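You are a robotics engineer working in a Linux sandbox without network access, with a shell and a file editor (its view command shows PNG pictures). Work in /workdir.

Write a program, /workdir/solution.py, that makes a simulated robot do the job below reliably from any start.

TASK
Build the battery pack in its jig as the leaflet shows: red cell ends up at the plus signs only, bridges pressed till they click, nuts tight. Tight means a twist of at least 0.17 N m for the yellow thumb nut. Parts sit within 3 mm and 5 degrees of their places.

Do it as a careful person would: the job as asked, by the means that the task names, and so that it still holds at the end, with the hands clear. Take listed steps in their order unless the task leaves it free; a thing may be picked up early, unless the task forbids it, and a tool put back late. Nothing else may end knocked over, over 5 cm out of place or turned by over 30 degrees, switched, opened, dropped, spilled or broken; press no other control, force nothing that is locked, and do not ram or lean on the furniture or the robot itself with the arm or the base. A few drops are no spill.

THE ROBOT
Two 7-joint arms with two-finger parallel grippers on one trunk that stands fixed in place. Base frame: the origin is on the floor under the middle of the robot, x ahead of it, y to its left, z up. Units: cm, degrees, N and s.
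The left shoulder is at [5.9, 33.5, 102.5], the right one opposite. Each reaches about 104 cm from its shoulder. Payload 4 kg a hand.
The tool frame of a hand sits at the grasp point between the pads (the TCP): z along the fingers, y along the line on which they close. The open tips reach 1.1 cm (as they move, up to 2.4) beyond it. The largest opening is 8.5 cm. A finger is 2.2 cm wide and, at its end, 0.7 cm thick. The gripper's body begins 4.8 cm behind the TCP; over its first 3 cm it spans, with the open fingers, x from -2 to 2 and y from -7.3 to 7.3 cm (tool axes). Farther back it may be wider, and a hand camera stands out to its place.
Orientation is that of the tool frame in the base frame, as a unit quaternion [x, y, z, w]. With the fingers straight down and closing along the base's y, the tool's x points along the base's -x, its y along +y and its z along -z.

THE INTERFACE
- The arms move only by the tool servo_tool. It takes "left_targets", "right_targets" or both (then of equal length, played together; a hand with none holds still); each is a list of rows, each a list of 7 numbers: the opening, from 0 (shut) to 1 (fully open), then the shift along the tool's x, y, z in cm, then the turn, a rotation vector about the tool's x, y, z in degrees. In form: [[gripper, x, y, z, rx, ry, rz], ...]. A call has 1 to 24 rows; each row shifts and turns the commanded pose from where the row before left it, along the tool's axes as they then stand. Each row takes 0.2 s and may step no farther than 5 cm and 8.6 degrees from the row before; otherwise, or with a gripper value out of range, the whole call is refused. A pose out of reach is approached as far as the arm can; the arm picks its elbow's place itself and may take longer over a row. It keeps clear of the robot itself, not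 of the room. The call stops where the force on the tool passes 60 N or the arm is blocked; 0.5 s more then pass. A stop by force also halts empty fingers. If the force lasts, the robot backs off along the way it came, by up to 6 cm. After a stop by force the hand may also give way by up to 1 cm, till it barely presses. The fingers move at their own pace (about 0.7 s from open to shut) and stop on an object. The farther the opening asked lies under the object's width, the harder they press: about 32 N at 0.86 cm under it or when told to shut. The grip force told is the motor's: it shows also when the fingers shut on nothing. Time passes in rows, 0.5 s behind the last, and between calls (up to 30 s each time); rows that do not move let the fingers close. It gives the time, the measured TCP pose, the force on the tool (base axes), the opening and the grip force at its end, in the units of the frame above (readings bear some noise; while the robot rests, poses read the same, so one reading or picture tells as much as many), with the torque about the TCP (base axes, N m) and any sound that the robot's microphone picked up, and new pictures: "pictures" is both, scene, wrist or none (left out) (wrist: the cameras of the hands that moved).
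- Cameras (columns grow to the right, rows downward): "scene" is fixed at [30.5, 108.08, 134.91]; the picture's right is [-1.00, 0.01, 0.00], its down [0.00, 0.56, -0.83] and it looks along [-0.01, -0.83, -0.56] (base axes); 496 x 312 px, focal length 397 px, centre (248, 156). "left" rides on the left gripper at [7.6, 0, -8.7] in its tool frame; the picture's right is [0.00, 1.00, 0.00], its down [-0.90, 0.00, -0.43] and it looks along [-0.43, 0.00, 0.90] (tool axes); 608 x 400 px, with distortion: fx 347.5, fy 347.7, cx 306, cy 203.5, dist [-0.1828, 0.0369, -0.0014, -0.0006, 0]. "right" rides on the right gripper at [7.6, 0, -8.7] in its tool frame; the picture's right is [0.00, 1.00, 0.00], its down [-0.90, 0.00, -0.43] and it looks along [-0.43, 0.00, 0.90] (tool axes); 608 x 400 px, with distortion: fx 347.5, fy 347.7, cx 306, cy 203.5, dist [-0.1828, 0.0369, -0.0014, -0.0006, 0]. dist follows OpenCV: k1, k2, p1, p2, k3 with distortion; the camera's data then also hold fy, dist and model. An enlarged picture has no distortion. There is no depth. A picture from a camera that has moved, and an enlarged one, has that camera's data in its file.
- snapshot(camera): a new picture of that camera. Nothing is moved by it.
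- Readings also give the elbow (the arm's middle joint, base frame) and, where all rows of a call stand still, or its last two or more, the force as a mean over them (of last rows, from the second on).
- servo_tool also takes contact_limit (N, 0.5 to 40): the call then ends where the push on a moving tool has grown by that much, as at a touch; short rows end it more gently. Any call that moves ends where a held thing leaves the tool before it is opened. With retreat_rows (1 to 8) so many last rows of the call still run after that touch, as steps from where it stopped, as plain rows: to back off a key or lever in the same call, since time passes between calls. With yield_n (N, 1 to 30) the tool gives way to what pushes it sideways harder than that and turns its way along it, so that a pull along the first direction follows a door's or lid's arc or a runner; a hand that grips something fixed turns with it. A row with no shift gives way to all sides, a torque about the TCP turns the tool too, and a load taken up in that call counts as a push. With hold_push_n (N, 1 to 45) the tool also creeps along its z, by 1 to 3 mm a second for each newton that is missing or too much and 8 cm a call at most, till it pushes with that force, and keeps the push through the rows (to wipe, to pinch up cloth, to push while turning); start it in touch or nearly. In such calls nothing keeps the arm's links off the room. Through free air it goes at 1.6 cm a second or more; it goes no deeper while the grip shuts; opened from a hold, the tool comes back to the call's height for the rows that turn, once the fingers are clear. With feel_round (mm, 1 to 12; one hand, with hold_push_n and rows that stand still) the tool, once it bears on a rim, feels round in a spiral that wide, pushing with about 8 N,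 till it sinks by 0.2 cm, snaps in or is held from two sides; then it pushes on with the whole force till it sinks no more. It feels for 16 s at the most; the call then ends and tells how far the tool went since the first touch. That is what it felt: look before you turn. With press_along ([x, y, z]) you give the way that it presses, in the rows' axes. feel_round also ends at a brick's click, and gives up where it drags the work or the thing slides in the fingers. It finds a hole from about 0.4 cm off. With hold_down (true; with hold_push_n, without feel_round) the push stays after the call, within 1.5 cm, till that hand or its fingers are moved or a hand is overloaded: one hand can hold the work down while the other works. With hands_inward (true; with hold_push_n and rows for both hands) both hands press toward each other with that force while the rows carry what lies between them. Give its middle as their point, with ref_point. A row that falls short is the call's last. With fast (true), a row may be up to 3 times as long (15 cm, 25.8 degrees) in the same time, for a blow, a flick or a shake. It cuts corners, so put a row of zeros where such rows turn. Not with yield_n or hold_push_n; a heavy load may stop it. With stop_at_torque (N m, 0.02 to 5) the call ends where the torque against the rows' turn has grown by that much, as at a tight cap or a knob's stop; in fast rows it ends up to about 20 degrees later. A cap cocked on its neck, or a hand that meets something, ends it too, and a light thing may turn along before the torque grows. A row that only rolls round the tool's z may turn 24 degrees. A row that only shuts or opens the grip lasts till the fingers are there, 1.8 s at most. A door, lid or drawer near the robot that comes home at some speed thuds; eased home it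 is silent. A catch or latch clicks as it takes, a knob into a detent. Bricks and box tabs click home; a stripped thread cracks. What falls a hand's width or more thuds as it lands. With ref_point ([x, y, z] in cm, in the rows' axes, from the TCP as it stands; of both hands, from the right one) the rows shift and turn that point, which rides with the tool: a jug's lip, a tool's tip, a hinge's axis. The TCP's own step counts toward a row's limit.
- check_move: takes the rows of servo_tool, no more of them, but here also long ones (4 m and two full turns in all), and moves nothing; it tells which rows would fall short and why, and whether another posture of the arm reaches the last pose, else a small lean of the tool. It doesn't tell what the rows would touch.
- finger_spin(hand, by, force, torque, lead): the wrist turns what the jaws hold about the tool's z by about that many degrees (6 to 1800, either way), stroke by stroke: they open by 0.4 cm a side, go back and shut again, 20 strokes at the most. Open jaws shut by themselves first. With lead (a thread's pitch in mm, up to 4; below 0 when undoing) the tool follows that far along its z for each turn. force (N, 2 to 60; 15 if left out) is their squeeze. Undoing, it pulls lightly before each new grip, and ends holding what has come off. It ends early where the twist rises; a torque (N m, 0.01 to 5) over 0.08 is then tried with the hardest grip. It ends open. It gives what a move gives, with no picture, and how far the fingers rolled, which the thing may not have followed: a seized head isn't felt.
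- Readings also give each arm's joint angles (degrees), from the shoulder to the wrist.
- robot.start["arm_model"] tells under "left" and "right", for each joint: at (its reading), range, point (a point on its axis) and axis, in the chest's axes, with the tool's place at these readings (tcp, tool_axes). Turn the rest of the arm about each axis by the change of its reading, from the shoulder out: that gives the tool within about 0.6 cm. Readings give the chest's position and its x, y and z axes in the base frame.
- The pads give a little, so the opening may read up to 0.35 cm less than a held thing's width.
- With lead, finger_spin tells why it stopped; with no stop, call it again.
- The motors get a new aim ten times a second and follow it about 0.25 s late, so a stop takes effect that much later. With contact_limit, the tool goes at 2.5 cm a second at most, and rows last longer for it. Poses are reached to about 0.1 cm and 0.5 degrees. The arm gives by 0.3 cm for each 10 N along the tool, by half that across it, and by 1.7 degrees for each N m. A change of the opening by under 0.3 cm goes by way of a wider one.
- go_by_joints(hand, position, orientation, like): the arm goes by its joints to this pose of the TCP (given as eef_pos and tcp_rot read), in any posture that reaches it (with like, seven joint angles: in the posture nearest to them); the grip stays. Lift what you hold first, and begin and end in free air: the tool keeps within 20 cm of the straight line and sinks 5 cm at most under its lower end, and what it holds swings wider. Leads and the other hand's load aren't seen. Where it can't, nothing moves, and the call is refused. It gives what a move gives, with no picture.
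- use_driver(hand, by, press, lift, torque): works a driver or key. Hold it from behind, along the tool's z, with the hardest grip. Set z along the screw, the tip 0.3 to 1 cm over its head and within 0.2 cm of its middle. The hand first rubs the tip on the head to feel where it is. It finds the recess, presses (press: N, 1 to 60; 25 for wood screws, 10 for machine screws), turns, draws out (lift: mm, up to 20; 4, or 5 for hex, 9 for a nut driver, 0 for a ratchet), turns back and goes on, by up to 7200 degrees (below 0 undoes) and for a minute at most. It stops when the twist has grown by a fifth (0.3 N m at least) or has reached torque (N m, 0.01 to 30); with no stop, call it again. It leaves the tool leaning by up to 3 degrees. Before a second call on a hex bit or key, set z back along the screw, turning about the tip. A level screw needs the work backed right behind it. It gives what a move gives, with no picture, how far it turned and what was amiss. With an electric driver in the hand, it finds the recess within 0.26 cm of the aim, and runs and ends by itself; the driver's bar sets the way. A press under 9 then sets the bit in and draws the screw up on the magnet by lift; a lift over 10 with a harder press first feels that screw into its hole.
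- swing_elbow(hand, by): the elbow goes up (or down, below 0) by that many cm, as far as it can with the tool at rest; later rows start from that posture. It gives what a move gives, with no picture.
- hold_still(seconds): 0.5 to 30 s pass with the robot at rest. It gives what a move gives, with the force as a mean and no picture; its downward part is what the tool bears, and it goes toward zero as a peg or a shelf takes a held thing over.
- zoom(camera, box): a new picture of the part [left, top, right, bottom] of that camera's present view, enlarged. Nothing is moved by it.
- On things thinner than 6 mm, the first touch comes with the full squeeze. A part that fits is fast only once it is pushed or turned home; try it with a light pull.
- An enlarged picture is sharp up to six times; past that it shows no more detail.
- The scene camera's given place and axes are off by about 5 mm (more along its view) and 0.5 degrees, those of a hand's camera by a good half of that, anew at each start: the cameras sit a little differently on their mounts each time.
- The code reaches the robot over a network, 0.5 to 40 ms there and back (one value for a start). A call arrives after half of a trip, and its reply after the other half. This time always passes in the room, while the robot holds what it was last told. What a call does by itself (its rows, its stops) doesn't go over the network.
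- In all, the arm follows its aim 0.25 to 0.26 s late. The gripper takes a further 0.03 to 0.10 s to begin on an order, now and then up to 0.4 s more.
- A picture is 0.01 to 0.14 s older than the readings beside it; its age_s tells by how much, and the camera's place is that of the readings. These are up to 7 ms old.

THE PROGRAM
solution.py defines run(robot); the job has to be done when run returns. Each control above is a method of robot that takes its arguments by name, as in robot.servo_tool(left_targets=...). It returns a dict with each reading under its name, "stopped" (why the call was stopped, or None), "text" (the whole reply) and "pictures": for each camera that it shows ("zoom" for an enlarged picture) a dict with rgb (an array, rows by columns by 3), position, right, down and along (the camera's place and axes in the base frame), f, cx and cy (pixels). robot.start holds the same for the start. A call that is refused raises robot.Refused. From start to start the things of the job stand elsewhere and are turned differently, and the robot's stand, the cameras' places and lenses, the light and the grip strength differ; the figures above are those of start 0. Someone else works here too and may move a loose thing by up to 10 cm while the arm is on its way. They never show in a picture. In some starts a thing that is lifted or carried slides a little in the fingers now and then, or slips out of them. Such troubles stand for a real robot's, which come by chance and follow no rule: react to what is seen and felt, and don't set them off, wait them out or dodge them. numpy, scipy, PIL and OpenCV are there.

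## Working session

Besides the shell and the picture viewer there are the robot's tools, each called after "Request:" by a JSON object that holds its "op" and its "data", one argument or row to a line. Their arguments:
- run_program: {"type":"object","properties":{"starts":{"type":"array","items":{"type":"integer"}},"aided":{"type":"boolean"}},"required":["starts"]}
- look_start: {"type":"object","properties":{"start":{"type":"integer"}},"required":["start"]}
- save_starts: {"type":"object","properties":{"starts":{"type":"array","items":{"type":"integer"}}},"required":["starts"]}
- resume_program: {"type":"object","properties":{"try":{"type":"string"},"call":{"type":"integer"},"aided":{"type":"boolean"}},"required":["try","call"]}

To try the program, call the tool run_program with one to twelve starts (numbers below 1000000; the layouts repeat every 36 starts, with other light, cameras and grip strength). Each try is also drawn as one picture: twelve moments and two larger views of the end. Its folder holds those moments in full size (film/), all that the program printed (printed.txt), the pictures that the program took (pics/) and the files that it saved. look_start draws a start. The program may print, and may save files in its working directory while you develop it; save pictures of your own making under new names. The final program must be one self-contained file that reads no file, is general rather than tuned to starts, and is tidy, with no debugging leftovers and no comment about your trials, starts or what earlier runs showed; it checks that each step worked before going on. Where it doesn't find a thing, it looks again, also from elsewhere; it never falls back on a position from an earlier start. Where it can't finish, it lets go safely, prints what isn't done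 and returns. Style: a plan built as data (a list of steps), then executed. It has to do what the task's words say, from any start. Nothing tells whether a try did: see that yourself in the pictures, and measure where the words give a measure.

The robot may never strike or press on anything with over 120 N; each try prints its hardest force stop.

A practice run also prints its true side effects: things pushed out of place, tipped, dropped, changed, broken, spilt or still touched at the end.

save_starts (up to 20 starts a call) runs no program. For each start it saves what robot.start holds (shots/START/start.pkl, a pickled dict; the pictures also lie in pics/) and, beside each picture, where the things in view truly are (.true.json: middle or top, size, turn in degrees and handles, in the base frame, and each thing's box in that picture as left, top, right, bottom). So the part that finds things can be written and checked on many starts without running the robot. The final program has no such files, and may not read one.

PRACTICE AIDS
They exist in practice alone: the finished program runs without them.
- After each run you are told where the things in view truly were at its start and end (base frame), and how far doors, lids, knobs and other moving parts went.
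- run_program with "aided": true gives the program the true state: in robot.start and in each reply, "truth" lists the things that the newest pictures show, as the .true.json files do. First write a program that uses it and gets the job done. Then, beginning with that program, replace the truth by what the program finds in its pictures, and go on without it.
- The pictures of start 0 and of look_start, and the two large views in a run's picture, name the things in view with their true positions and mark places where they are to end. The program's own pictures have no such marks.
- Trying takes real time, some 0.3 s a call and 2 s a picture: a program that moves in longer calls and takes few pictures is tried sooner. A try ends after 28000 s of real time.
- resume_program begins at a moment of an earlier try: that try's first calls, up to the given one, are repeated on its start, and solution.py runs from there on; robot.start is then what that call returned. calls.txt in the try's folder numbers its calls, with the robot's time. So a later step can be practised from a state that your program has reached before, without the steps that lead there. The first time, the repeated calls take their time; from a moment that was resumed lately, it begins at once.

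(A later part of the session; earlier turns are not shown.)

```bash
cd /workdir; cat src/40_fit.py src/41_spot.py src/42_base.py src/50_bench.py
```

```text
# ---------------------------------------------------------------- measuring a thing by its edges

PROFILE_STEP = 0.5


def visible_edges(shape, eye):
    """Points on the edges that show from an eye in the shape's own axes, and each edge's direction."""
    found = []
    for z, face_shows in zip(shape.body, (eye[2] < shape.body[0], eye[2] > shape.body[1])):
        rim = shape.rim(z, 0.25 if shape.size[0] < 9 else 0.5)
        side_shows = ((eye - rim[:, :3]) * rim[:, 3:]).sum(1) > 0
        found.append(rim[face_shows ^ side_shows if shape is CELL else face_shows | side_shows])
    found += [mark for mark in shape.marks if (eye[2] - mark[0, 2]) * mark[0, 2] > 0]
    found = np.vstack(found)
    points, directions = found[:, :3], np.cross(UP, found[:, 3:])
    radius, away = shape.size[0] / 2, np.hypot(*eye[:2])
    if shape.round and away > 2 * radius:
        heights = np.arange(shape.body[0] + 0.3, shape.body[1] - 0.2, 0.35)
        flanks = [radius * bearing(heading(eye) + s * math.degrees(math.acos(radius / away))) + UP * z
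                  for s in (-1, 1) for z in heights]
        points, directions = np.vstack([points, flanks]), np.vstack([directions, [UP] * len(flanks)])
    return points, directions


def edge_profiles(view, pixels, normals, reach):
    """How strongly the colour changes along each normal: for choosing an edge, and for placing it."""
    steps = np.arange(-reach - 1, reach + 2) * PROFILE_STEP
    colours = view.sample(view.even, pixels[:, None] + steps[:, None] * normals[:, None])
    logs = np.log(colours + 0.12)
    change = logs[:, 2:] - logs[:, :-2]
    strength = np.linalg.norm(change - 0.6 * change.mean(-1, keepdims=True), axis=-1)
    return strength / (strength + 0.06), np.linalg.norm(colours[:, 2:] - colours[:, :-2], axis=-1)


def best_on_grid(strength, slopes, spread):
    """The move within the spread that lays the most edges onto changes of colour."""
    pixels_moved = np.percentile(np.abs(slopes), 90, axis=0) * spread
    counts = np.clip(np.rint(pixels_moved / 1.2), 0, 9).astype(int)
    moves = grid(*(np.arange(-n, n + 1) * s / max(n, 1) for n, s in zip(counts, spread)))
    slack = 1 + 2 * round(np.max(pixels_moved / np.maximum(counts, 1)) * 0.5 / PROFILE_STEP - 0.5)
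    strength = cv2.dilate(strength, np.ones((1, max(slack, 1)), np.uint8))
    last = strength.shape[1] - 1
    index = np.clip(np.rint(moves @ slopes.T / PROFILE_STEP) + last // 2, 0, last).astype(int)
    scores = strength[np.arange(len(slopes)), index].mean(1) - 0.01 * ((moves / spread) ** 2).sum(1)
    return moves[scores.argmax()]


def edge_offsets(strength, sharpness, doubt):
    """Pixels from each point to its edge, and how much that edge counts."""
    steps = (np.arange(strength.shape[1]) - strength.shape[1] // 2) * PROFILE_STEP
    peaks = (sharpness[:, 1:-1] >= sharpness[:, :-2]) & (sharpness[:, 1:-1] > sharpness[:, 2:])
    merit = peaks * strength[:, 1:-1] ** 2 * np.exp(-0.5 * (steps[1:-1] / doubt) ** 2)
    rows, at = np.arange(len(merit)), merit.argmax(1) + 1
    before, peak, after = (sharpness[rows, at + i] for i in (-1, 0, 1))
    between = np.clip(0.5 * (after - before) / np.maximum(2 * peak - before - after, 1e-6), -0.5, 0.5)
    return steps[at] + between * PROFILE_STEP, (merit.max(1) > 0) * np.clip(strength[rows, at] * 3 - 0.6, 0, 1)


def fit_edges(view, shape, guess, spread, frame=None, floor=-math.inf):
    """The pose near a guess that fits the picture, and the share of its edges that are found there.

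    The spread tells how far it may shift and turn along each axis of the frame. Nothing shows below the floor.
    """
    frame = pose(guess[:3, 3]) if frame is None else frame
    free = np.flatnonzero(spread)
    spread = np.array(spread, float)[free]

    def moved(x):
        full = np.zeros(6)
        full[free] = x
        return frame @ pose(full[:3], rot(full[3:])) @ inverse(frame) @ guess

    x = np.zeros(len(free))
    for doubt in (None, 3.0, 2.0, 1.5, 1.2):
        T = moved(x)
        points, directions = visible_edges(shape, apply(inverse(T), view.eye))
        pixels = view.project(apply(T, points))
        shown = view.shows(pixels) & (apply(T, points)[:, 2] > floor)
        if shown.sum() < 12:
            return guess, 0.0
        points, directions, pixels = points[shown], directions[shown], pixels[shown]
        normals = unit(view.project(apply(T, points + 0.01 * directions)) - pixels)[:, ::-1] * (1, -1)
        slopes = np.column_stack([((view.project(apply(moved(x + step), points)) - pixels) * normals).sum(1) / 0.01
                                  for step in 0.01 * np.eye(len(x))])
        if doubt is None:
            reach = math.ceil(min((np.abs(slopes) @ spread).max(), 80) / PROFILE_STEP)
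            x = best_on_grid(edge_profiles(view, pixels, normals, reach)[0], slopes, spread)
            continue
        offsets, trust = edge_offsets(*edge_profiles(view, pixels, normals, round(5 * doubt)), doubt)
        step, prior = np.zeros(len(x)), np.diag(4 / spread ** 2)
        for _ in range(4):
            weights = trust / (1 + ((offsets - slopes @ step) / (0.45 * doubt)) ** 2)
            step = np.linalg.solve(slopes.T * weights @ slopes + prior, slopes.T * weights @ offsets - prior @ x)
        x = x + step
    return moved(x), float(np.mean(trust * (np.abs(offsets - slopes @ step) < 1.2)))

# ---------------------------------------------------------------- spotting things by their colours

TABLE = ("mat", "wood")
END_OVER_END, TOPPLED = rot((180, 0, 0)), rot((0, 90, 0))


@dataclass
class Probe:
    """Points round a thing, counted from the table under it, that show some colours or lack them."""
    points: np.ndarray
    colours: tuple
    share: float = 1.0
    shown: bool = True


@dataclass
class Rest:
    """A way in which a thing can stand or lie on the table, and what is then seen of it."""
    shape: Shape
    turn: np.ndarray
    height: float
    step: float
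    yaws: np.ndarray
    probes: list


def border(length, width, z, step):
    return rectangle(length, width, z, step)[:, :3]


def ring(radius, z, count=10):
    return circle(radius, z, count=count)[:, :3]


def bar_rest(shape, *more):
    length, width, z = shape.size
    return Rest(shape, np.eye(3), z / 2, 0.5, np.arange(0, 180, 3.0), [
        Probe(grid((-8, -3, 3, 8), (-1.5, 1.5), z), shape.colours, 0.8),
        Probe(border(length - 1, width - 1, z, 1.2), shape.colours),
        Probe(border(length + 1.4, width + 1.4, z, 1.2), shape.colours, shown=False),
        Probe(border(length + 3, width + 3, z / 2, 2.0), TABLE, 0.45), *more])


RESTS = [
    Rest(CELL, np.eye(3), 3.25, 0.25, np.zeros(1), [
        Probe(ring(0.63, 6.5), ("red",), 0.8), Probe(ring(1.5, 6.3), ("red",), shown=False),
        Probe(grid(0, 0, (1, 2, 3, 4, 5)), TABLE, 0.8, False)]),
    Rest(CELL, END_OVER_END, 3.25, 0.15, np.zeros(1), [
        Probe(ring(0.82, 6.8, 14), ("purple",), 0.85), Probe(ring(0.4, 6.8), ("purple", "red"), shown=False),
        Probe(grid(0, 0, (3, 4, 5)), TABLE, 0.8, False)]),
    Rest(CELL, TOPPLED, 0.9, 0.3, np.arange(0, 360, 7.5), [
        Probe(grid((-2.8, -1.4, 0, 1.5), (-0.5, 0.5), 1.1), ("purple",)),
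        Probe(grid((2.6, 2.95), (-0.4, 0.4), 1.1), ("red",), 0.75),
        Probe(border(7.8, 3, 0.9, 1.0), CELL.colours, shown=False)]),
    Rest(BRIDGE, np.eye(3), 0.75, 0.3, np.arange(0, 180, 10.0), [
        Probe(border(3.6, 1.3, 1.4, 0.8), ("orange",)), Probe(border(5.4, 3.1, 1.1, 0.8), ("orange",), shown=False),
        Probe(border(6.6, 4.4, 0.5, 1.2), TABLE, 0.45)]),
    Rest(NUT, np.eye(3), 0.7, 0.25, np.zeros(1), [
        Probe(ring(0.75, 1.4), ("yellow",)), Probe(ring(1.7, 1.1, 14), ("yellow",), shown=False),
        Probe(ring(2.3, 0.5, 14), TABLE, 0.45)]),
    bar_rest(SPACER, Probe(grid(POCKETS, (-0.3, 0.3), 0.7), ("pale",), 0.6, False)),
    bar_rest(HOOD),
    bar_rest(RACK),
]
BASE_REST = Rest(BASE, np.eye(3), 0.0, 0.7, np.arange(0, 180, 4.0), [
    Probe(grid((-8, 0, 8), (-1.5, 1.5), 2), ("mat", "teal", "pale"), 0.7, False),
    Probe(border(26, 12, 0, 3.0), ("mat",), 0.6), Probe(border(16.6, 2.4, SIGN_Z, 1.0), ("dark", "red"), 0.5),
    Probe(border(19.6, 5.6, 1.0, 1.2), ("mat",), shown=False), Probe(border(22.6, 8.2, 0.3, 1.2), ("mat",), 0.9)])


def board(across, up):
    """Points on the leaflet's slanting board; the middle of its lower edge is the origin."""
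    return grid(across, up, 0) @ rot((63, 0, 0)).T


LEAFLET_REST = Rest(None, np.eye(3), 0.0, 1.5, np.arange(0, 360, 4.0), [
    Probe(board((-19, -7, 7, 19), (1.5, 9)), ("pale",), 0.75),
    Probe(grid(np.arange(-20, 21, 4), (-1.5, -3), 0), TABLE, 0.85),
    Probe(board(np.arange(-20, 21, 2), 1.0), ("pale",)),
    Probe(board((-20, 20), np.arange(1, 29, 2)), ("pale",)),
    Probe(board((-22.5, 22.5), np.arange(0, 12, 1.5)), ("pale",), shown=False),
    Probe(board(np.arange(-18, 19, 4), np.arange(3, 29, 4)), TABLE, shown=False)])


def agreement(views, probe, clouds):
    """How well the views bear out the probe at each of its placings, from 0 to 1."""
    seen, hits = np.sum([view.test(clouds, probe.colours) for view in views], axis=(0, -1))
    share = (hits if probe.shown else seen - hits) / np.maximum(seen, 0.6 * len(probe.points))
    return np.minimum(share / probe.share, 1) * (0.95 + 0.05 * share)


def spot(views, rest, places, least=0.5, yaws=None):
    """The scores and poses, best first and well apart, of the places at which the views show this rest."""
    yaws = rest.yaws if yaws is None else yaws
    turns = np.array([rot(UP * yaw).T for yaw in yaws])
    at, turn = np.divmod(np.arange(len(places) * len(turns)), len(turns))
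    scores = np.ones(len(at))
    for probe in rest.probes:
        scores *= agreement(views, probe, places[at, None] + (probe.points @ turns)[turn])
        at, turn, scores = (a[scores >= least] for a in (at, turn, scores))
    found = []
    while len(scores):
        best = scores.argmax()
        away, off = np.linalg.norm(places[at] - places[at[best]], axis=1), wrap(yaws[turn] - yaws[turn[best]])
        alike = (away < 1.5) & (np.abs(off) < 25) & (scores > 0.96 * scores[best])
        found.append((scores[best], flat(*places[at[alike]].mean(0), yaws[turn[best]] + off[alike].mean())))
        at, turn, scores = (a[away > max(1.5, 0.6 * np.abs(rest.probes[0].points[:, 0]).max())]
                            for a in (at, turn, scores))
    return found


def likely_places(view, rest, level, middle, radius):
    """Places on the table over which the view shows the rest's first colour."""
    first = rest.probes[0]
    width = 1 + 2 * round(0.6 * view.focal[0] / max(view.eye[2] - level, 10))
    mask = cv2.morphologyEx(np.uint8(view.mask(first.colours) & ~view.hidden), cv2.MORPH_OPEN, np.ones((2, 2)))
    pixels = np.argwhere(cv2.dilate(mask, np.ones((width, width)))[::2, ::2])[:, ::-1] * 2
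    if not len(pixels):
        return np.zeros((0, 3))
    places = view.ground(pixels, level + first.points[:, 2].mean())[:, :2]
    places = places[np.linalg.norm(places - middle[:2], axis=1) < radius]
    places = np.unique(np.rint(places / rest.step) @ (1, 1j)) * rest.step
    return np.column_stack([places.real, places.imag, np.full(len(places), level)])

# ---------------------------------------------------------------- finding the base, and the cameras' mounts

SIGNS = np.array([(x, y, SIGN_Z) for x in POCKETS for y in (-SIGN_Y, SIGN_Y)])
SIGN_IS_PLUS = np.repeat(PLUS, 2)


def sign_inks(view):
    """How much each pixel looks like a white minus and like a red plus."""
    red, green, blue = cv2.split(view.even)
    return np.minimum(np.minimum(red, green), blue), red - np.maximum(green, blue)


def match_signs(view, guess):
    """The base's pose near a guess, either way round, by its row of signs; None if they aren't there."""
    blur = 0.12 * view.scale(guess[:3, 3])
    white, red = (cv2.GaussianBlur(ink, (0, 0), blur) for ink in sign_inks(view))
    between = SIGNS[:-2] + (PITCH / 2, 0, 0)
    steps = np.arange(-2.0, 2.01, 0.16)
    shifts = np.array([(x, y, 0) for x in steps for y in steps])[:, None]
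    best = 0.0, None
    for yaw in np.add.outer((0, 180), np.arange(-9, 9.1, 1.5)).ravel():
        T = guess @ flat(0, 0, 0, yaw)
        signs, ground = view.project(apply(T, SIGNS) + shifts), view.project(apply(T, between) + shifts)
        reds = view.sample(red, signs[:, SIGN_IS_PLUS]) - view.sample(red, ground).mean(1, keepdims=True)
        whites = view.sample(white, signs[:, ~SIGN_IS_PLUS]) - view.sample(white, ground).mean(1, keepdims=True)
        score = np.clip(reds, -0.2, 0.3).mean(1) * np.clip(whites, -0.2, 0.4).mean(1).clip(0)
        if score.max() > best[0]:
            best = score.max(), shifted(T, shifts[score.argmax(), 0])
    return best[1] if best[0] > 0.015 else None


def sign_middles(view, base):
    """The numbers of the signs that show whole, and the pixels of their middles."""
    inks = sign_inks(view)
    patch = np.stack(np.meshgrid(np.linspace(-0.65, 0.65, 53), np.linspace(-0.45, 0.45, 37), [0.0]), -1)[:, :, 0]
    numbers, pixels = [], []
    for number, (middle, plus) in enumerate(zip(SIGNS, SIGN_IS_PLUS)):
        for _ in range(3):
            grid = view.project(apply(base, middle + patch))
            ink = view.sample(inks[int(plus)], grid)
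            low, peak = np.percentile(ink, (20, 99))
            weight = np.clip((ink - low) / max(peak - low, 0.05) - 0.4, 0, 0.3)
            middle = middle + (weight[..., None] * patch).sum((0, 1)) / max(weight.sum(), 1e-6)
        area = weight.mean() / 0.3 * 1.3 * 0.9
        rim = max(weight[:, 0].mean(), weight[:, -1].mean(), weight[0].mean(), weight[-1].mean())
        if view.shows(grid).all() and peak - low > 0.15 and 0.09 < area < 0.38 and rim < 0.04:
            numbers.append(number)
            pixels.append(view.project(apply(base, middle)))
    return numbers, np.array(pixels)


def adjust(base, sightings):
    """The base's pose and the camera's mounting error that agree best with all sightings of the signs."""
    def moved(x):
        return shifted(base, x[:3]) @ flat(0, 0, 0, x[3])

    def misses(x):
        found = [x[4:] / 0.25]
        for view, numbers, pixels in sightings:
            view.correct(x[4:])
            found.append((view.project(apply(moved(x), SIGNS[numbers])) - pixels).ravel() / view.scale(base[:3, 3]) / 0.02)
        return np.concatenate(found)

    x = least_squares(misses, np.zeros(10), loss="soft_l1").x
    return moved(x), x[4:]

# ---------------------------------------------------------------- what is where on the bench

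WORK_RADIUS = 52.0
MAP_SIZE = 130, 180
MAP = grid(np.arange(MAP_SIZE[0]), np.arange(MAP_SIZE[1]) - 90, 0)
LEAFLET_SURFACE = np.vstack([board(np.linspace(-21, 21, 29), np.linspace(0, 29.7, 21)),
                             *(grid(np.linspace(-21, 21, 15), 13.5 + 5.9 * s, 26.5 * (1 - s))
                               for s in np.linspace(0, 1, 10))])
POST_SURFACE = np.vstack([circle(0.5 if z < SLEEVE_TOP else 0.3, z, x, 8)[:, :3]
                          for x in POSTS for z in np.arange(POST_TIP, SIGN_Z, -0.4)])


@dataclass(eq=False)
class Part:
    """A thing and its pose; sharpness is the pixels to a centimetre at which that was measured."""
    shape: Shape
    pose: np.ndarray
    sharpness: float = 0.0

    @property
    def place(self):
        return self.pose[:3, 3]

    def surface(self):
        return apply(self.pose, self.shape.surface)

    def update(self, seen):
        self.pose = min((seen.pose @ spin for spin in self.shape.spins), key=lambda T: turn_between(T, self.pose))
        self.sharpness = seen.sharpness

    def in_view(self, view):
        return view.shows(view.project(self.surface())).mean()

    def overlaps(self, other):
        inner = apply(inverse(self.pose), other.place + 0.6 * (other.surface() - other.place))
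        return (np.abs(inner) < np.array(self.shape.size) / 2).all(1).any()

    def stands_on(self, point, margin=0.0):
        """Whether the point lies over or under this upright thing."""
        return (np.abs(apply(inverse(self.pose), point)[:2]) < np.array(self.shape.size[:2]) / 2 + margin).all()


class Bench:
    """The base, the leaflet, the loose parts and the fitted ones, as last seen."""

    def __init__(self, base):
        self.base = base
        self.leaflet = None
        self.loose, self.fitted = [], []
        self.mat_seen = np.zeros(len(MAP), bool)

    @property
    def level(self):
        return self.base[2, 3]

    def all_of(self, shape):
        return [part for part in self.loose if part.shape is shape]

    def lacks(self, shape):
        return shape.count - sum(part.shape is shape for part in self.loose + self.fitted)

    def on_mat(self, points):
        index = np.rint(points[:, :2] - MAP[0, :2]).astype(int)
        return self.mat_seen.reshape(MAP_SIZE)[tuple(index.clip(0, np.array(MAP_SIZE) - 1).T)].all()

    def jig(self):
        return Part(JIG, self.base @ pose(UP * JIG.size[2] / 2))

    def obstacles(self, but=None):
        """Points on everything that a hand must keep off."""
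        parts = [self.jig(), Part(BASE, self.base @ pose(UP * SIGN_Z / 2)), *self.loose, *self.fitted]
        points = [apply(self.base, POST_SURFACE), *(part.surface() for part in parts if part is not but)]
        return np.vstack(points if self.leaflet is None else [*points, apply(self.leaflet, LEAFLET_SURFACE)])

    def find_leaflet(self, views):
        if self.leaflet is None:
            steps = np.arange(-36, 37, LEAFLET_REST.step)
            found = spot(views, LEAFLET_REST, self.base[:3, 3] + grid(steps, steps, 0), 0.25)
            self.leaflet = found[0][1] if found else None
        if self.leaflet is not None:
            steps = np.arange(-3, 3.1, 0.4)
            found = spot(views, LEAFLET_REST, self.leaflet[:3, 3] + grid(steps, steps, 0), 0.25,
                         heading(self.leaflet[:3, 0]) + np.arange(-5, 5.1, 1.0))
            self.leaflet = found[0][1] if found else self.leaflet

    def measure(self, view, shape, guess, slack):
        """The part near a guess, fitted to its edges, and the share of them that is found."""
        floor = -math.inf
        if shape is CELL and upright(guess):
            racked = any(rack.stands_on(guess[:3, 3]) for rack in self.all_of(RACK))
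            guess = pose((*guess[:2, 3], self.level + CELL.size[2] / 2 + RACK_FLOOR * racked), guess[:3, :3])
            floor = self.level + RACK.size[2] + 0.3 if racked else floor
        turn = 0.0 if shape.round and upright(guess) else math.degrees(2 * slack / max(shape.size))
        T, edges = fit_edges(view, shape, guess, (slack, slack, 0, 0, 0, turn), floor=floor)
        return Part(shape, T, view.scale(T[:3, 3]) * edges * Part(shape, T).in_view(view)), edges

    def sightings(self, view, shapes):
        """The loose parts of these shapes in a picture; no two of them claim the same pixels."""
        candidates = [(1.0, *self.measure(view, part.shape, part.pose, max(0.4, 3 / part.sharpness)))
                      for part in self.loose if part.shape in shapes and part.in_view(view) > 0.4]
        for rest in (rest for rest in RESTS if rest.shape in shapes):
            places = likely_places(view, rest, self.level, self.base[:3, 3], WORK_RADIUS)
            for score, spotted in spot([view], rest, places)[:3 * rest.shape.count]:
                part, edges = self.measure(view, rest.shape, spotted @ pose(UP * rest.height, rest.turn), 0.6)
                if part.in_view(view) > 0.93 and not self.jig().stands_on(part.place):
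                    candidates.append((0.8 + 0.2 * score, part, edges))
        found, claimed = [], np.zeros_like(view.hidden)
        for _, part, edges in sorted(candidates, key=lambda c: -c[0] * c[2]):
            covered = view.cover(part.surface()) & ~view.hidden
            if edges > 0.65 and view.mask(part.shape.colours)[covered].mean() > 0.33 and claimed[covered].mean() < 0.6:
                found.append(part)
                claimed |= covered
        return found

    def vanished(self, view, part):
        """Whether the picture shows the bare table where the part should be."""
        inner = part.place + 0.7 * (part.surface() - part.place)
        (seen, bare), (_, own) = view.test(inner, TABLE), view.test(inner, part.shape.colours)
        return view.scale(part.place) > 6 and seen.mean() > 0.6 and (bare.sum() - 3 * own.sum()) > 0.65 * seen.sum()

    def observe(self, view):
        """Bring the loose parts up to date with a picture. Gives those that it shows."""
        if self.leaflet is not None:
            view.hidden |= view.cover(apply(self.leaflet, LEAFLET_SURFACE))
        self.mat_seen |= view.test(MAP + UP * self.level, ("mat",))[1]
        shown = []
        for alike in ((RACK, SPACER), (HOOD,), (CELL,), (BRIDGE,), (NUT,)):
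            wanted = [shape for shape in alike if sum(part.shape is shape for part in self.fitted) < shape.count]
            for new in self.sightings(view, wanted):
                rivals = [part for part in self.loose if part.shape in alike and part not in shown
                          and new.overlaps(part)]
                known = next((part for part in rivals if part.shape is new.shape), None)
                if known is None:
                    self.loose.append(new)
                elif new.sharpness > 0.8 * known.sharpness or gap_xy(known.place, new.place) > 6 / new.sharpness:
                    known.update(new)
                self.loose = [part for part in self.loose if part is known or part not in rivals]
                shown.append(known or new)
        self.loose = [part for part in self.loose if part in shown or not self.vanished(view, part)]
        return shown
```

```bash
cd /workdir; cat src/60_choose.py src/70_looking.py src/80_building.py src/90_plan.py
```

```text
# ---------------------------------------------------------------- choosing a hand and a grip

PITCHES = (0, 7, -7, 14, -14, 22, -22, 30, -30, 38, -38, 45, -45, 52, -52, 57, 61)
OPEN_BY, RELEASE_BY = 1.3, 0.9
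EASY = 9.0


@dataclass
class Seat:
    """Where a part is to sit, and from how far above it is guided in."""
    pose: np.ndarray
    depth: float
    on_pack: bool = False


@dataclass
class Transfer:
    """A way to take a part and bring it to a seat; the grip is the tool's pose in the part's axes."""
    cost: float
    arm: Arm
    part: Part
    take: np.ndarray
    grip: np.ndarray
    width: float
    gap: float
    seat: Seat = None


def grip_from_above(shape, turn, pitch, along=0.0, lengthwise=False):
    """The tool's pose in the part's axes that holds it from above once it stands so, and the width held."""
    R, width = tool_turn(90 * lengthwise, pitch), shape.size[not lengthwise]
    tip = R[:, 2] * (1, 1, 0) + (along, 0, shape.grip_z + PAD_HALF * abs(R[2, 0]))
    return pose(turn=turn) @ pose(tip - tip_reach(width) * R[:, 2], R), width


def standing(T):
    """The turn of a part that stands the same way up as at this pose."""
    return np.eye(3) if T[2, 2] > 0 else END_OVER_END


def backed_off(T, by):
    return T @ pose((0, 0, -by))


def cheapest(ways):
    return min((way for way in ways if way and way.cost < math.inf), key=lambda way: way.cost, default=None)


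class Chooser:
    """Weighs the ways of taking and putting parts by reach, lean and room."""

    def __init__(self, bench, arms):
        self.bench, self.arms = bench, arms
        self.shunned = []
        self.margin = 1.0

    def effort(self, arm, room, T, gap, lift, slack=0.0):
        """What it costs to work at this pose and to rise straight from it; infinite if that can't be done."""
        top = shifted(T, UP * lift)
        if not all(arm.reaches(end, -slack, 152 + 20 * slack) for end in (top, T)):
            return math.inf
        if any(gap_xy(arm.wrist(T), other.park[:3, 3]) < 22 for other in self.arms if other is not arm):
            return math.inf
        things, table = room.round_hand(T, gap)
        things = np.minimum.reduce([things, room.round_hand(backed_off(T, 3), gap)[0], room.round_hand(top, gap)[0]])
        if min(things[:4].min() / 0.15, things[4:].min() / 0.4, table[4:].min() / 0.5,
               room.round_forearm(arm, T) / 1.5) < self.margin - 2 * slack:
            return math.inf
        failures = sum(tried is arm and gap_xy(old[:3, 3], T[:3, 3]) < 3 and turn_between(old, T) < 25
                       for tried, old in self.shunned)
        return (angle_between(T[:3, 2], -UP) / 10 + 1.5 * ((1 - things / 1.5).clip(0) ** 2).sum() + 3 * failures
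                + max(abs(arm.roll(T)) - 105, 0) / 25
                + max(np.linalg.norm(arm.wrist(top) - arm.shoulder) - arm.span + 3, 0) / 3)

    def take(self, arm, room, part, grip, width):
        """The cheapest way to get this grip on a loose part, or None. Shutting jaws turn a skew bridge straight."""
        skews = (0,) if part.shape is not BRIDGE else (0, 12, -12, 24, -24, 33, -33) if width < 3 else (0, 12, -12, 20, -20)
        best = None
        for skew, spin in itertools.product(skews, part.shape.spins):
            lying = turned(part.pose, UP * skew, part.place) @ spin
            T = lying @ grip
            sunk = max(room.level + 0.22 + PAD_HALF * abs(T[2, 0]) - backed_off(T, -tip_reach(width))[2, 3], 0)
            if abs(T[2, 1]) > 0.2 or T[2, 2] > -0.45 or sunk > (0.95 if part.shape is CELL else 0.3):
                continue
            T, gap = shifted(T, UP * sunk), width + OPEN_BY + 3 * abs(math.sin(math.radians(skew)))
            cost = abs(skew) / 6 + sunk + 0.5 * arm.way_to(T)
            if not best or cost < best.cost:
                cost += self.effort(arm, room, T, gap, 2.5)
                best = cheapest([best, Transfer(cost, arm, part, T, inverse(lying) @ T, width, gap)])
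        return best

    def takes(self, room, part, turn, pitch, lengthwise=False):
        """The ways to take a part such that the tool leans by pitch once the part stands with this turn."""
        for arm, along in itertools.product(self.arms, (0, 3, -3, 5.5, -5.5) if part.shape.size[0] > 9 else (0,)):
            way = self.take(arm, room, part, *grip_from_above(part.shape, turn, pitch, along, lengthwise))
            if way:
                yield replace(way, cost=way.cost + abs(along) / 1.5 + lengthwise)

    def put(self, room, way, seat):
        """The cost of the best way to seat a part that is held so, and the part's pose there."""
        ways = []
        for T in (seat.pose @ spin for spin in way.part.shape.spins):
            tool = T @ way.grip
            cost = self.effort(way.arm, room, tool, way.width + RELEASE_BY, seat.depth + 1.0)
            ways.append((cost + 0.5 * way.arm.way_to(tool, way.take)
                         + seat.on_pack * (angle_between(tool[:3, 2], -UP) / 13) ** 2, T))
        return min(ways, key=lambda way: way[0])

    def direct(self, room, part, seat, pitches=PITCHES):
        """The best transfer of a part to a seat in one go, or None."""
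        best = None
        for pitch in pitches:
            if best and best.cost < abs(pitch) / 5:
                break
            for way in self.takes(room, part, standing(seat.pose), pitch):
                if not best or way.cost < best.cost:
                    best = cheapest([best, replace(way, cost=way.cost + self.put(room, way, seat)[0], seat=seat)])
        return best

    def rests_for(self, room, part, turn):
        """Free seats on which a part can wait, the nearest first: in the rack for a cell, else on the mat."""
        bench, shape = self.bench, part.shape
        if shape is CELL:
            for rack, x in itertools.product(bench.all_of(RACK), RACK_HOLES):
                T = rack.pose @ pose((x, 0, RACK_FLOOR + (CELL.size[2] - RACK.size[2]) / 2), turn)
                if all(gap_xy(other.place, T[:3, 3]) > 1.5 for other in bench.all_of(CELL)):
                    yield Seat(T, RACK.size[2] - RACK_FLOOR)
            return
        places = MAP[bench.mat_seen & (MAP[:, :2] % 3 == 0).all(1)] + UP * (bench.level + shape.size[2] / 2)
        for place in sorted(places, key=lambda place: gap_xy(place, part.place)):
            if gap_xy(place, bench.base[:3, 3]) < 32 and any(
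                    arm.reaches(pose(place + UP * 7, tool_turn(heading(arm.shoulder - place)))) for arm in self.arms):
                for yaw in (0,) if shape.round else range(0, 180, 30):
                    T = flat(*place, yaw) @ pose(turn=turn)
                    if bench.on_mat(apply(T, 1.2 * shape.surface)) and room.round_part(shape, T, table=False) > 2.0:
                        yield Seat(T, 0.5)

    def by_way_of_a_rest(self, room, part, seat):
        """The first leg of the best transfer that sets the part down once on its way, or None."""
        turn = standing(seat.pose)
        takes = sorted((way for pitch in PITCHES for lengthwise in {False, part.shape is BRIDGE}
                        for way in self.takes(room, part, turn, pitch, lengthwise)), key=lambda way: way.cost)[:5]
        found = []
        for rest in itertools.islice(self.rests_for(room, part, turn), 200 if takes else 0):
            first = cheapest(replace(way, cost=way.cost + self.put(room, way, rest)[0], seat=rest) for way in takes)
            second = first and self.direct(room, Part(part.shape, rest.pose), seat, PITCHES[:7])
            if second:
                found.append(replace(first, cost=first.cost + second.cost))
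            if len(found) > 11:
                break
        return cheapest(found)

    def transfer(self, parts, seat):
        """The best next transfer for one of these parts, or None. Tight ways count only if no others do."""
        rooms = [(Room(self.bench, part), part) for part in parts]
        for self.margin in (1.0, 0.3):
            best = cheapest(self.direct(room, part, seat) for room, part in rooms)
            if not best or best.cost > EASY:
                best = cheapest([best, *(self.by_way_of_a_rest(room, part, seat) for room, part in rooms)])
            if best:
                return best
        return None

# ---------------------------------------------------------------- getting about and looking

TABLE_GUESS = 74.2
OVERVIEWS = ((38, 22, 120), (42, 45, 120), (52, 10, 118), (27, 8, 120))
# the hand's turn from the outward direction, its outward lean, its distance, and how far aside it looks
BASE_VIEWS = ((60, 0, 34, 7), (115, 26, 27, -6), (180, 4, 29, 5), (245, 26, 34, -8), (300, 0, 27, 6))
CRUISING_HEIGHTS = (8.0, 12.5, 17.0, 23.0, 30.0)


class Looker:
    """Moves the hands through free air and learns the bench from their cameras."""

    def __init__(self, robot):
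        self.robot = robot
        self.arms = [Arm(robot, side) for side in ("right", "left")]
        self.bench = None

    def picture(self, arm, box=None):
        reply = self.robot.zoom(camera=arm.side, box=box) if box else self.robot.snapshot(camera=arm.side)
        view = View(next(iter(reply["pictures"].values())), arm.camera_error, arm.mat_colour)
        if not box:
            arm.mat_colour = view.mat
        if not arm.load:
            for block in finger_blocks(arm.gap):
                view.hidden |= view.cover(apply(arm.tool, grid(*block)), 3)
        return view

    def look(self, arm):
        return self.bench.observe(self.picture(arm))

    def raised(self, arm, room, T, gap, height):
        """T, lifted till the hand and its load are that high over the table."""
        lowest = room.round_hand(T, gap)[1].min()
        if arm.load:
            lowest = min(lowest, apply(T, arm.load.surface())[:, 2].min() - room.level)
        return arm.within_reach(shifted(T, UP * max(height - lowest, 0)))

    def travel(self, arm, goal, gap=None):
        """Go to a pose by the lowest way that clears everything. The other hand makes room first."""
        for other in self.arms:
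            if other is not arm and np.linalg.norm(other.aim[:3, 3] - other.park[:3, 3]) > 5 and goal is not arm.park:
                self.travel(other, other.park)
        room, width = Room(self.bench), max(arm.gap, gap or 0)
        ends = min(room.on_the_way(arm, T, width) for T in (arm.aim, goal))

        def spare(corners, wanted):
            route = [corners[0], *arm.route(corners)]
            poses = [T for A, B in zip(route, route[1:]) for T in line(A, B, 1.6, 9)]
            return min((room.on_the_way(arm, T, width) - wanted - 0.5 * (not arm.reaches(T, -0.3, 175)) for T in poses),
                       default=0.0)

        best = -math.inf, None
        for height in CRUISING_HEIGHTS:
            up, over = (self.raised(arm, room, T, width, height) for T in (arm.aim, goal))
            least = min(spare([up, over], 1.5), *(spare(leg, min(ends, 0.6) - 0.15)
                                                  for leg in ([arm.aim, up], [over, goal])))
            best = max(best, (least, (up, over, goal)), key=lambda way: way[0])
            if least >= 0:
                break
        if best[0] < -1.0:
            raise Trouble(f"no free way for the {arm.side} hand")
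        arm.go(*best[1], gap=gap)

    def view_of(self, arm, target, turn, lean, distance, aside=0.0):
        """A pose in reach and in free air from which the hand's camera sees the target, or None."""
        outward, room = heading(target - arm.shoulder), Room(self.bench)
        upright_view = arm.viewpoint(target + aside * bearing(outward + turn + 90), outward + turn, distance)
        for degrees in range(lean, 62, 4):
            T = turned(upright_view, -degrees * bearing(outward + 90), target)
            if (arm.reaches(T, 1.0, 140) and room.on_the_way(arm, T, MAX_GAP) > 2.5
                    and room.round_hand(T, MAX_GAP)[1].min() > CRUISING_HEIGHTS[0]):
                return T
        return None

    def find_base(self):
        """Look down on the table from high up till the base is found and its signs are read."""
        views, places = [], grid(np.arange(20, 100, BASE_REST.step), np.arange(-60, 70, BASE_REST.step), TABLE_GUESS)
        surroundings = Probe(ring(12.5, 0, 16), ("mat",), 0.4)
        for x, y, z in OVERVIEWS:
            for arm in self.arms:
                side = np.sign(arm.shoulder[1])
                arm.go(pose((x, y * side, z), tool_turn(10 * side)))
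                views.append(self.picture(arm))
                if arm is self.arms[0]:
                    arm.go(arm.park)
            on_mat = places[agreement(views, surroundings, places[:, None] + surroundings.points) > 0.9]
            for _, guess in spot(views, BASE_REST, on_mat, 0.4)[:2]:
                self.bench = Bench(guess)
                self.bench.find_leaflet(views + [View(self.robot.start["pictures"]["scene"])])
                T = self.view_of(arm, guess[:3, 3] + UP * SIGN_Z, BASE_VIEWS[0][0] * side, 0, 36)
                if T is not None:
                    self.travel(arm, T)
                    base = match_signs(self.picture(arm), guess)
                    if base is not None:
                        self.bench.base = base
                        return list(zip(self.arms * len(OVERVIEWS), views))
                    self.travel(arm, arm.park)
            arm.go(arm.park)
        raise Trouble("the base was not found")

    def calibrate(self, arm):
        """Measure the base and this camera's mount together, from several sides. Gives the views."""
        views, sightings, side = [], [], np.sign(arm.shoulder[1])
        for shift in (0, 25):
            for turn, lean, distance, aside in BASE_VIEWS:
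                T = self.view_of(arm, self.bench.base[:3, 3] + UP * SIGN_Z, (turn + shift) * side, lean, distance, aside)
                if T is None:
                    continue
                self.travel(arm, T)
                views.append(self.picture(arm))
                base = match_signs(views[-1], self.bench.base)
                if base is not None and turn_between(base, self.bench.base) < 20:
                    numbers, pixels = sign_middles(views[-1], base)
                    if len(numbers) > 4:
                        sightings.append((views[-1], numbers, pixels))
            if len(sightings) > 3:
                break
        if len(sightings) < 3:
            raise Trouble(f"the {arm.side} camera can't read the signs on the base")
        arm.base, arm.camera_error = adjust(self.bench.base, sightings)
        self.bench.base = arm.base
        return [(arm, view) for view in views]

    def survey(self):
        views = self.find_base()
        for arm in reversed(self.arms):
            views = self.calibrate(arm) + views
        self.bench.base = shifted(arm.base, np.mean([other.base - arm.base for other in self.arms], 0)[:3, 3])
        for arm, view in views:
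            view.correct(arm.camera_error)
        self.bench.find_leaflet([view for _, view in views])
        for _, view in views:
            self.bench.observe(view)

    def search(self, found, near=None):
        """Look over the bench, first round a given place, till found() is true."""
        places = apply(self.bench.base, [(0, 0, 0), *(r * bearing(a + r) for r in (20, 38) for a in range(0, 360, 60))])
        if near is not None:
            places = [(*near[:2], self.bench.level), *sorted(places, key=lambda place: gap_xy(place, near))]
        for turns, distance in (((180, 120, 240, 70, 290), 36), ((70, 290, 120, 240, 180), 27)):
            for place in map(np.array, places):
                arms = sorted(self.arms, key=lambda arm: gap_xy(place, arm.shoulder) + 0.3 * gap_xy(place, arm.aim[:3, 3]))
                views = ((arm, self.view_of(arm, place, turn, 0, distance)) for arm in arms for turn in turns)
                arm, T = next((view for view in views if view[1] is not None), (None, None))
                if arm:
                    self.travel(arm, T, MAX_GAP)
                    self.look(arm)
                    if found():
                        return True
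        return False

# ---------------------------------------------------------------- taking and fitting parts

ATTEMPTS = 6


def pad_depth(shape, T):
    """How far the tool must back off for its tips to be clear of a part that it holds from above."""
    return (shape.size[2] / 2 - shape.grip_z) / max(-T[2, 2], 0.6) + 1.0


class Builder(Looker):
    """Carries out the steps of the plan, checking each."""

    def __init__(self, robot):
        super().__init__(robot)
        self.chooser = None

    def prepare(self):
        self.survey()
        self.chooser = Chooser(self.bench, self.arms)

    def stock(self, step):
        """The loose parts fit for a step. One that has toppled is used first."""
        parts = self.bench.all_of(step.shape)
        toppled = [part for part in parts if not upright(part.pose)]
        return toppled or [part for part in parts if (part.pose[2, 2] > 0) == step.red_up]

    def follow_part(self, way):
        """Look at the part again and move the grip with it; false if it is gone or no longer fit to take so."""
        before = way.part.pose
        if way.part not in self.look(way.arm):
            self.bench.loose = [part for part in self.bench.loose if part is not way.part]
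            return False
        way.take = way.part.pose @ inverse(before) @ way.take
        effort = self.chooser.effort(way.arm, Room(self.bench, way.part), way.take, way.gap, 2.5, slack=0.4)
        return gap_xy(before[:3, 3], way.part.place) < 1.5 and turn_between(before, way.part.pose) < 20 and effort < math.inf

    def approach(self, step):
        """Bring an open hand just over a part for this step. Gives the transfer that is to follow."""
        for _ in range(8):
            if not self.stock(step) and not self.search(lambda: self.stock(step)):
                raise Trouble(f"no {step.shape.name} is to be found")
            way = self.chooser.transfer(self.stock(step), step.seat(self.bench.base))
            if not way:
                self.search(lambda: True, self.stock(step)[0].place)
                raise Trouble(f"no hand can get at the {step.shape.name}")
            arm, depth = way.arm, pad_depth(step.shape, way.take)
            self.chooser.shunned.append((arm, way.take))
            hover = self.raised(arm, Room(self.bench), backed_off(way.take, depth + 4), way.gap, 5.0)
            self.travel(arm, hover, way.gap)
            self.chooser.shunned.pop()
            if self.follow_part(way):
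                if arm.slide(backed_off(way.take, depth), contact_limit=6)["stopped"]:
                    raise Trouble(f"the hand met something on its way to the {step.shape.name}")
                if self.follow_part(way):
                    return way
        raise Trouble(f"the {step.shape.name} is never where it was seen")

    def take(self, way):
        arm, part = way.arm, way.part
        self.chooser.shunned.append((arm, way.take))
        arm.slide(backed_off(way.take, pad_depth(part.shape, way.take) - 0.6), 0.4)
        arm.slide(way.take, 0.4, contact_limit=4)
        miss = (inverse(arm.tool) @ way.take)[:3, 3]
        if np.linalg.norm(miss) > 0.45:
            raise Trouble(f"the fingers can't get round the {part.shape.name}")
        arm.grip(0)
        if not -0.5 < arm.gap - way.width < 0.6:
            arm.grip(way.gap)
            raise Trouble(f"the fingers missed the {part.shape.name}")
        self.chooser.shunned.pop()
        self.bench.loose.remove(part)
        arm.load = Part(part.shape, pose(miss * (1, 0, 1)) @ inverse(way.grip))
        self.measure_load(arm)
        arm.follow(line(arm.aim, shifted(arm.aim, UP * 2.5), 1.0))

    def measure_load(self, arm):
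        """See how the part sits in the fingers."""
        load, box = arm.load, None
        if load.shape.size[0] < 9:
            box = [192, 182, 420, 332]
        view = self.picture(arm, box)
        T, edges = fit_edges(view, load.shape, arm.tool @ load.pose, (0.6, 0.15, 0.6, 0, 8, 0), arm.tool @ pose((0, 0, 1.5)))
        self.log_load(arm, inverse(arm.tool) @ T, edges, view)

    def log_load(self, *args):
        pass

    def put(self, way, step):
        """Carry the load to its seat and guide it home. Gives the pose that it was meant to have."""
        arm = way.arm
        seat = step.seat(arm.base) if way.seat.on_pack else way.seat
        goal = self.chooser.put(Room(self.bench), way, seat)[1]

        def tool_at(height):
            return shifted(goal, UP * height) @ inverse(arm.load.pose)

        def height():
            return (arm.tool @ arm.load.pose - goal)[2, 3]

        self.travel(arm, arm.within_reach(tool_at(seat.depth + 2.0)))
        for attempt in range(3):
            self.measure_load(arm)
            arm.slide(tool_at(seat.depth + 0.8), 0.5, contact_limit=4)
            arm.slide(tool_at(seat.depth + 0.3), 0.3, contact_limit=4)
            heard = arm.slide(tool_at(-0.3), 0.25, contact_limit=4)["text"]
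            if height() > 0.25:
                heard += arm.follow([arm.aim] * 3, hold_push_n=8, feel_round=3,
                                    press_along=list(-arm.aim[2, :3]))["text"]
            if height() < 0.25 and (step.shape is not BRIDGE or not seat.on_pack or "snap" in heard or "click" in heard):
                return goal
            arm.slide(tool_at(seat.depth + 1.0), 0.7)
        raise Trouble(f"the {step.shape.name} won't go home")

    def let_go(self, way):
        arm = way.arm
        arm.load = None
        arm.grip(arm.gap + RELEASE_BY + 0.15)
        arm.slide(backed_off(arm.tool, pad_depth(way.part.shape, arm.tool)), 1.0)

    def carry_out(self, step):
        for _ in range(4):
            way = self.approach(step)
            self.take(way)
            goal = self.put(way, step)
            self.let_go(way)
            if way.seat.on_pack:
                self.bench.fitted.append(Part(step.shape, goal))
                return
            self.bench.loose.append(Part(step.shape, goal, 5.0))
        raise Trouble(f"the {step.shape.name} can't be brought to the pack")

# ---------------------------------------------------------------- the plan, as the leaflet gives it

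@dataclass
class Step:
    """One part to fit: where along the base, how high its foot ends, and at what height it is first guided."""
    words: str
    shape: Shape
    x: float
    foot: float
    entry: float
    red_up: bool = True

    def seat(self, base):
        turn = np.eye(3) if self.red_up else END_OVER_END
        return Seat(base @ pose((self.x, 0, self.foot + self.shape.size[2] / 2), turn), self.entry - self.foot, True)


PLAN = [
    *(Step(f"cell, red end up, at plus sign {n}", CELL, x, 1.1, SIGN_Z) for n, x in enumerate(POCKETS[PLUS], 1)),
    *(Step(f"cell, red end down, at minus sign {n}", CELL, x, 1.1, SIGN_Z, red_up=False)
      for n, x in enumerate(POCKETS[~PLUS], 1)),
    Step("spacer over the cells", SPACER, 0.0, SLEEVE_TOP, POST_TIP),
    *(Step(f"bridge {n} clicked in", BRIDGE, x, 7.65, 8.4) for n, x in enumerate(POCKETS.reshape(3, 2).mean(1), 1)),
    Step("hood over the bridges", HOOD, 0.0, 8.0, POST_TIP),
    *(Step(f"thumb nut {n} tight", NUT, x, 10.4, POST_TIP) for n, x in enumerate(POSTS, 1)),
]
```

View /workdir/start0/pics/000_scene.png

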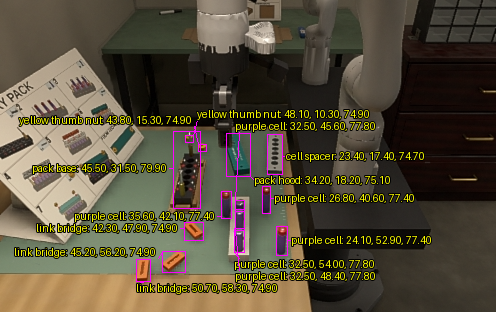

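```bash
cd /workdir; cat dev/tlib.py dev/show.py dev/truth.py; cat solution.py | head -80; ls runs; cat runs/011_start11/printed.txt 2>/dev/null | tail -30
```

```text
import sys,pickle,time; sys.path.insert(0,'/workdir/dev')
from sol import *
import sol
from show import *
np.set_printoptions(precision=2,suppress=True,linewidth=200)
NAMES={'purple cell':CELL,'cell spacer':SPACER,'link bridge':BRIDGE,'pack hood':HOOD,'yellow thumb nut':NUT}
def tpose(t,dz=0):
    T=flat(*t['centre'][:2],np.mean(t['foot_top_z'])+dz,t['yaw'])
    return T@pose(turn=rot((180,0,0))) if t['tilt']>170 else T
def load(s):
    d=pickle.load(open(f'/workdir/runs/012_start{s}/data.pkl','rb')); B,E=d['calib']
    d['level']=B[2,3]+3.5-SIGN_Z; d['base']=B.copy(); d['base'][2,3]=d['level']
    return d
def mkview(d,p):
    v=View(p,d['calib'][1][p['side']])
    for b in finger_blocks(p['gap']): v.hidden|=v.cover(apply(p['tool'],grid(*b)),4)
    return v
def draw(v,shape,T,S=5,pad=14,im=None):
    pts,_=visible_edges(shape,apply(inverse(T),v.eye)); px=v.project(apply(T,pts))
    lo=np.maximum(px.min(0)-pad,0).astype(int); hi=np.minimum(px.max(0)+pad,v.size).astype(int)
    S=min(S,420/max(hi-lo))
    im=cv2.resize(v.rgb[lo[1]:hi[1],lo[0]:hi[0]],None,fx=S,fy=S,interpolation=cv2.INTER_CUBIC)
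    for q in px: cv2.circle(im,tuple(np.rint(((q-lo+0.5)*S-0.5)*8).astype(int)),8,(0,255,0),-1,cv2.LINE_AA,3)
    return im
import cv2,numpy as np
def sheet(ims,nc,out='/workdir/m.png',sc=1,labels=None,rgb=True):
    h=max(i.shape[0] for i in ims);w=max(i.shape[1] for i in ims);res=[]
    for k,i in enumerate(ims):
        if i.ndim==2: i=np.dstack([i]*3)
        a=np.zeros((h,w,3),np.uint8);a[:i.shape[0],:i.shape[1]]=i[:,:,::-1] if rgb else i
        a=cv2.resize(a,None,fx=sc,fy=sc,interpolation=cv2.INTER_AREA if sc<1 else cv2.INTER_CUBIC)
        if labels: cv2.putText(a,str(labels[k]),(3,12),0,0.45,(0,255,255),1)
        res.append(a)
    while len(res)%nc: res.append(np.zeros_like(res[0]))
    cv2.imwrite(out,np.vstack([np.hstack(res[i:i+nc]) for i in range(0,len(res),nc)]))
import json,pickle,numpy as np
def things(s):
    names={}
    for c in ['scene','left','right']:
        for x in json.load(open(f'/workdir/shots/{s%36}/pics/000_{c}.true.json'))['things']:
            names[(x['name'],tuple(x['centre']))]=x
    return list(names.values())
def start(s): return pickle.load(open(f'/workdir/shots/{s}/start.pkl','rb'))
import sys,time,pickle; sys.path.insert(0,'/workdir/dev')
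from sol import *
import truth
def run(robot):
    t0=time.time()
    A={s:Arm(robot,s) for s in('left','right')}
    b=[t for t in robot.start['truth'] if t['name']=='pack base'][0]
    L=robot.start['left_eef_pos']
    s=min(range(36),key=lambda s:np.linalg.norm(np.array(truth.start(s)['left_eef_pos'])-L))
    T=truth.things(s); data=[]; tp=0
    def snap(a,tag,box=None):
        nonlocal tp
        t=time.time()
        r=robot.snapshot(camera=a.side) if box is None else robot.zoom(camera=a.side,box=box)
        p=list(r['pictures'].values())[0]; p.update(tag=tag,side=a.side,tool=a.tool,q=a.read('joint angles'),gap=a.gap,aim=a.aim); data.append(p); tp+=time.time()-t
    def go(a,*c,**k):
        try: a.go(*c,**k)
        except Trouble as e: print(e,[l for l in a.readings['text'].split('\n') if 'row' in l],a.read('joint angles'),a.roll(c[-1]))
    B=np.array([*b['centre'][:2],77.7])
    park={'left':pose((30,50,112),tool_turn(-10)),'right':pose((30,-50,112),tool_turn(10))}
    for side,y in(('right',-1),('left',1)):
        a=A[side]
        go(a,pose((38,22*y,120),tool_turn(10*y))); snap(a,'over')
        park[side]=pose((30,48*y,112),tool_turn(70*y))
        go(a,park[side]); snap(a,'park')
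    for side,y in(('right',-1),('left',1)):
        a=A[side]; az=heading(B-a.shoulder)
        for rel,pitch in((45,0),(110,0),(180,15),(250,0),(315,0)):
            V=a.viewpoint(B,az+rel*y,30,pitch)
            for k in range(12):
                if a.reaches(V): break
                V=turned(V,-4*bearing(az+90),B)
            else: continue
            go(a,V); snap(a,'base'); snap(a,'basez',[154,103,458,303])
        n=0
        for t in T:
            if t['name'] in('purple cell','link bridge') and side=='left' or t['name'] in('cell spacer','pack hood','yellow thumb nut') and side=='right':
                c=np.array([*t['centre'][:2],t['foot_top_z'][1]]); az=heading(c-a.shoulder)
                yaw=az+(200 if t['size'][0]<3 else (t['yaw']-az-90)%180+90)
                V=a.within_reach(pose(c+UP*(9 if 'cell'in t['name'] and t['size'][0]<3 else 14),tool_turn(yaw)))
                if not a.reaches(V): continue
                n+=1
                if t['name']=='purple cell' and n%2==0 and n>2: continue
                go(a,V,gap=4.5 if t['size'][0]<5 else 6); snap(a,t['name'])
        go(a,a.within_reach(shifted(a.aim,UP*12)),park[side],gap=8.5)
    pickle.dump(dict(pics=data,truth=T,start=robot.start,s=s),open('data.pkl','wb'))
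    print('real',round(time.time()-t0),'pics',len(data),round(tp),time.ctime(t0))
003_start3
004_start11
005_start11
006_start11
007_start11
008_start11
009_start11
010_start11
011_start11
012_start0
012_start12
012_start5
012_start7
ins 247.9 [50.53, -11.49, 87.41] F [1.1, -0.2, -0.4] T [-0.03, 0.01, -0.01] 2.23 24.5 stopped in row 7 (right hand): the force on the tool changed by as much as was asked; the commanded pose now lies on the row's line, as far along as the tool got
   TRUTH [([50.5, -11.4, 85.3], -50.0, 0, [84.6, 86.0])]
spin 270.2 [50.47, -11.49, 87.3] F [0.3, 1.0, -0.4] T [-0.02, -0.01, -0.03] 3.45 0.0 fingers rolled: 360.0 | strokes: 3
    [41.1, 36.3, 24.9, 92.2, -18.0, 55.6, -100.4] 38
   TRUTH [([50.5, -11.4, 85.2], -48.0, 0, [84.5, 85.9])]
spin 302.0 [50.47, -11.49, 87.21] F [0.0, 1.5, -0.2] T [0.0, 0.03, 0.01] 3.45 0.1 fingers rolled: 360.0 | strokes: 4
    [41.1, 36.3, 24.8, 92.4, -18.1, 55.2, -100.2] 43
   TRUTH [([50.5, -11.4, 85.1], -47.0, 0, [84.4, 85.8])]
spin 333.8 [50.45, -11.43, 87.13] F [1.4, 0.0, 0.6] T [0.01, 0.0, 0.0] 3.45 0.1 fingers rolled: 360.0 | strokes: 4
    [40.8, 36.2, 24.6, 92.7, -18.4, 54.8, -100.5] 55
   TRUTH [([50.5, -11.4, 85.0], -46.0, 0, [84.3, 85.7])]
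spin 364.8 [50.46, -11.54, 87.08] F [1.0, -0.3, -0.5] T [0.01, 0.04, -0.01] 3.45 0.1 fingers rolled: 360.0 | strokes: 4
    [40.3, 36.3, 24.1, 92.5, -18.2, 55.1, -100.5] 55
   TRUTH [([50.5, -11.4, 84.9], -45.0, 0, [84.2, 85.6])]
spin 396.3 [50.53, -11.54, 86.96] F [0.6, 0.1, 0.4] T [-0.01, -0.01, -0.01] 3.45 0.0 fingers rolled: 360.0 | strokes: 4
    [39.9, 36.2, 23.7, 92.7, -18.4, 54.6, -100.2] 73
   TRUTH [([50.5, -11.4, 84.8], -45.0, 0, [84.1, 85.5])]
spin 427.8 [50.52, -11.55, 86.91] F [-0.9, 0.3, -0.7] T [-0.01, 0.01, 0.02] 3.45 0.1 fingers rolled: 360.0 | strokes: 4
    [39.6, 36.0, 23.4, 93.2, -18.5, 54.0, -100.0] 72
   TRUTH [([50.5, -11.4, 84.7], -45.0, 0, [84.0, 85.4])]
spin 441.0 [50.56, -11.51, 86.96] F [0.3, 0.4, -0.1] T [0.0, -0.01, -0.02] 3.45 0.0 fingers rolled: 27.0 | strokes: 2 | stopped: the twist at the wrist rose to the torque asked for
    [34.5, 35.3, 15.4, 92.7, -13.0, 53.2, -74.9] 21
   TRUTH [([50.5, -11.4, 84.7], -75.0, 0, [84.0, 85.4])]
shut 452.6 [57.51, -12.91, 77.08] F [8.6, -0.1, 7.9] T [0.01, 1.06, -0.06] 2.26 24.8 
!! 456.7 [50.53, 4.29, 91.88] F [-0.7, 0.5, -0.6] T [-0.02, 0.0, 0.01] 0.0 20.5 heard: thud | stopped in row 5 (right hand): the held thing left the tool; the commanded pose is now the measured one
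ins 460.9 [50.58, 4.53, 86.94] F [0.1, -1.1, 0.4] T [0.01, -0.06, 0.01] 0.0 20.7 stopped in row 8 (right hand): the force on the tool changed by as much as was asked; the commanded pose now lies on the row's line, as far along as the tool got
   TRUTH [([48.9, -11.4, 84.9], -76.0, 10, [84.0, 85.8])]
spin 463.1 [50.58, 4.54, 86.95] F [-0.5, 0.4, -0.6] T [0.0, 0.02, 0.01] 0.0 19.9 fingers rolled: 0.0 | strokes: 0 | stopped: the jaws are shut, and hold nothing
    [29.9, 47.7, -20.4, 70.0, 16.5, 65.2, 39.0] 5
   TRUTH [([49.0, -11.4, 84.9], -76.0, 9, [84.0, 85.8])]
```

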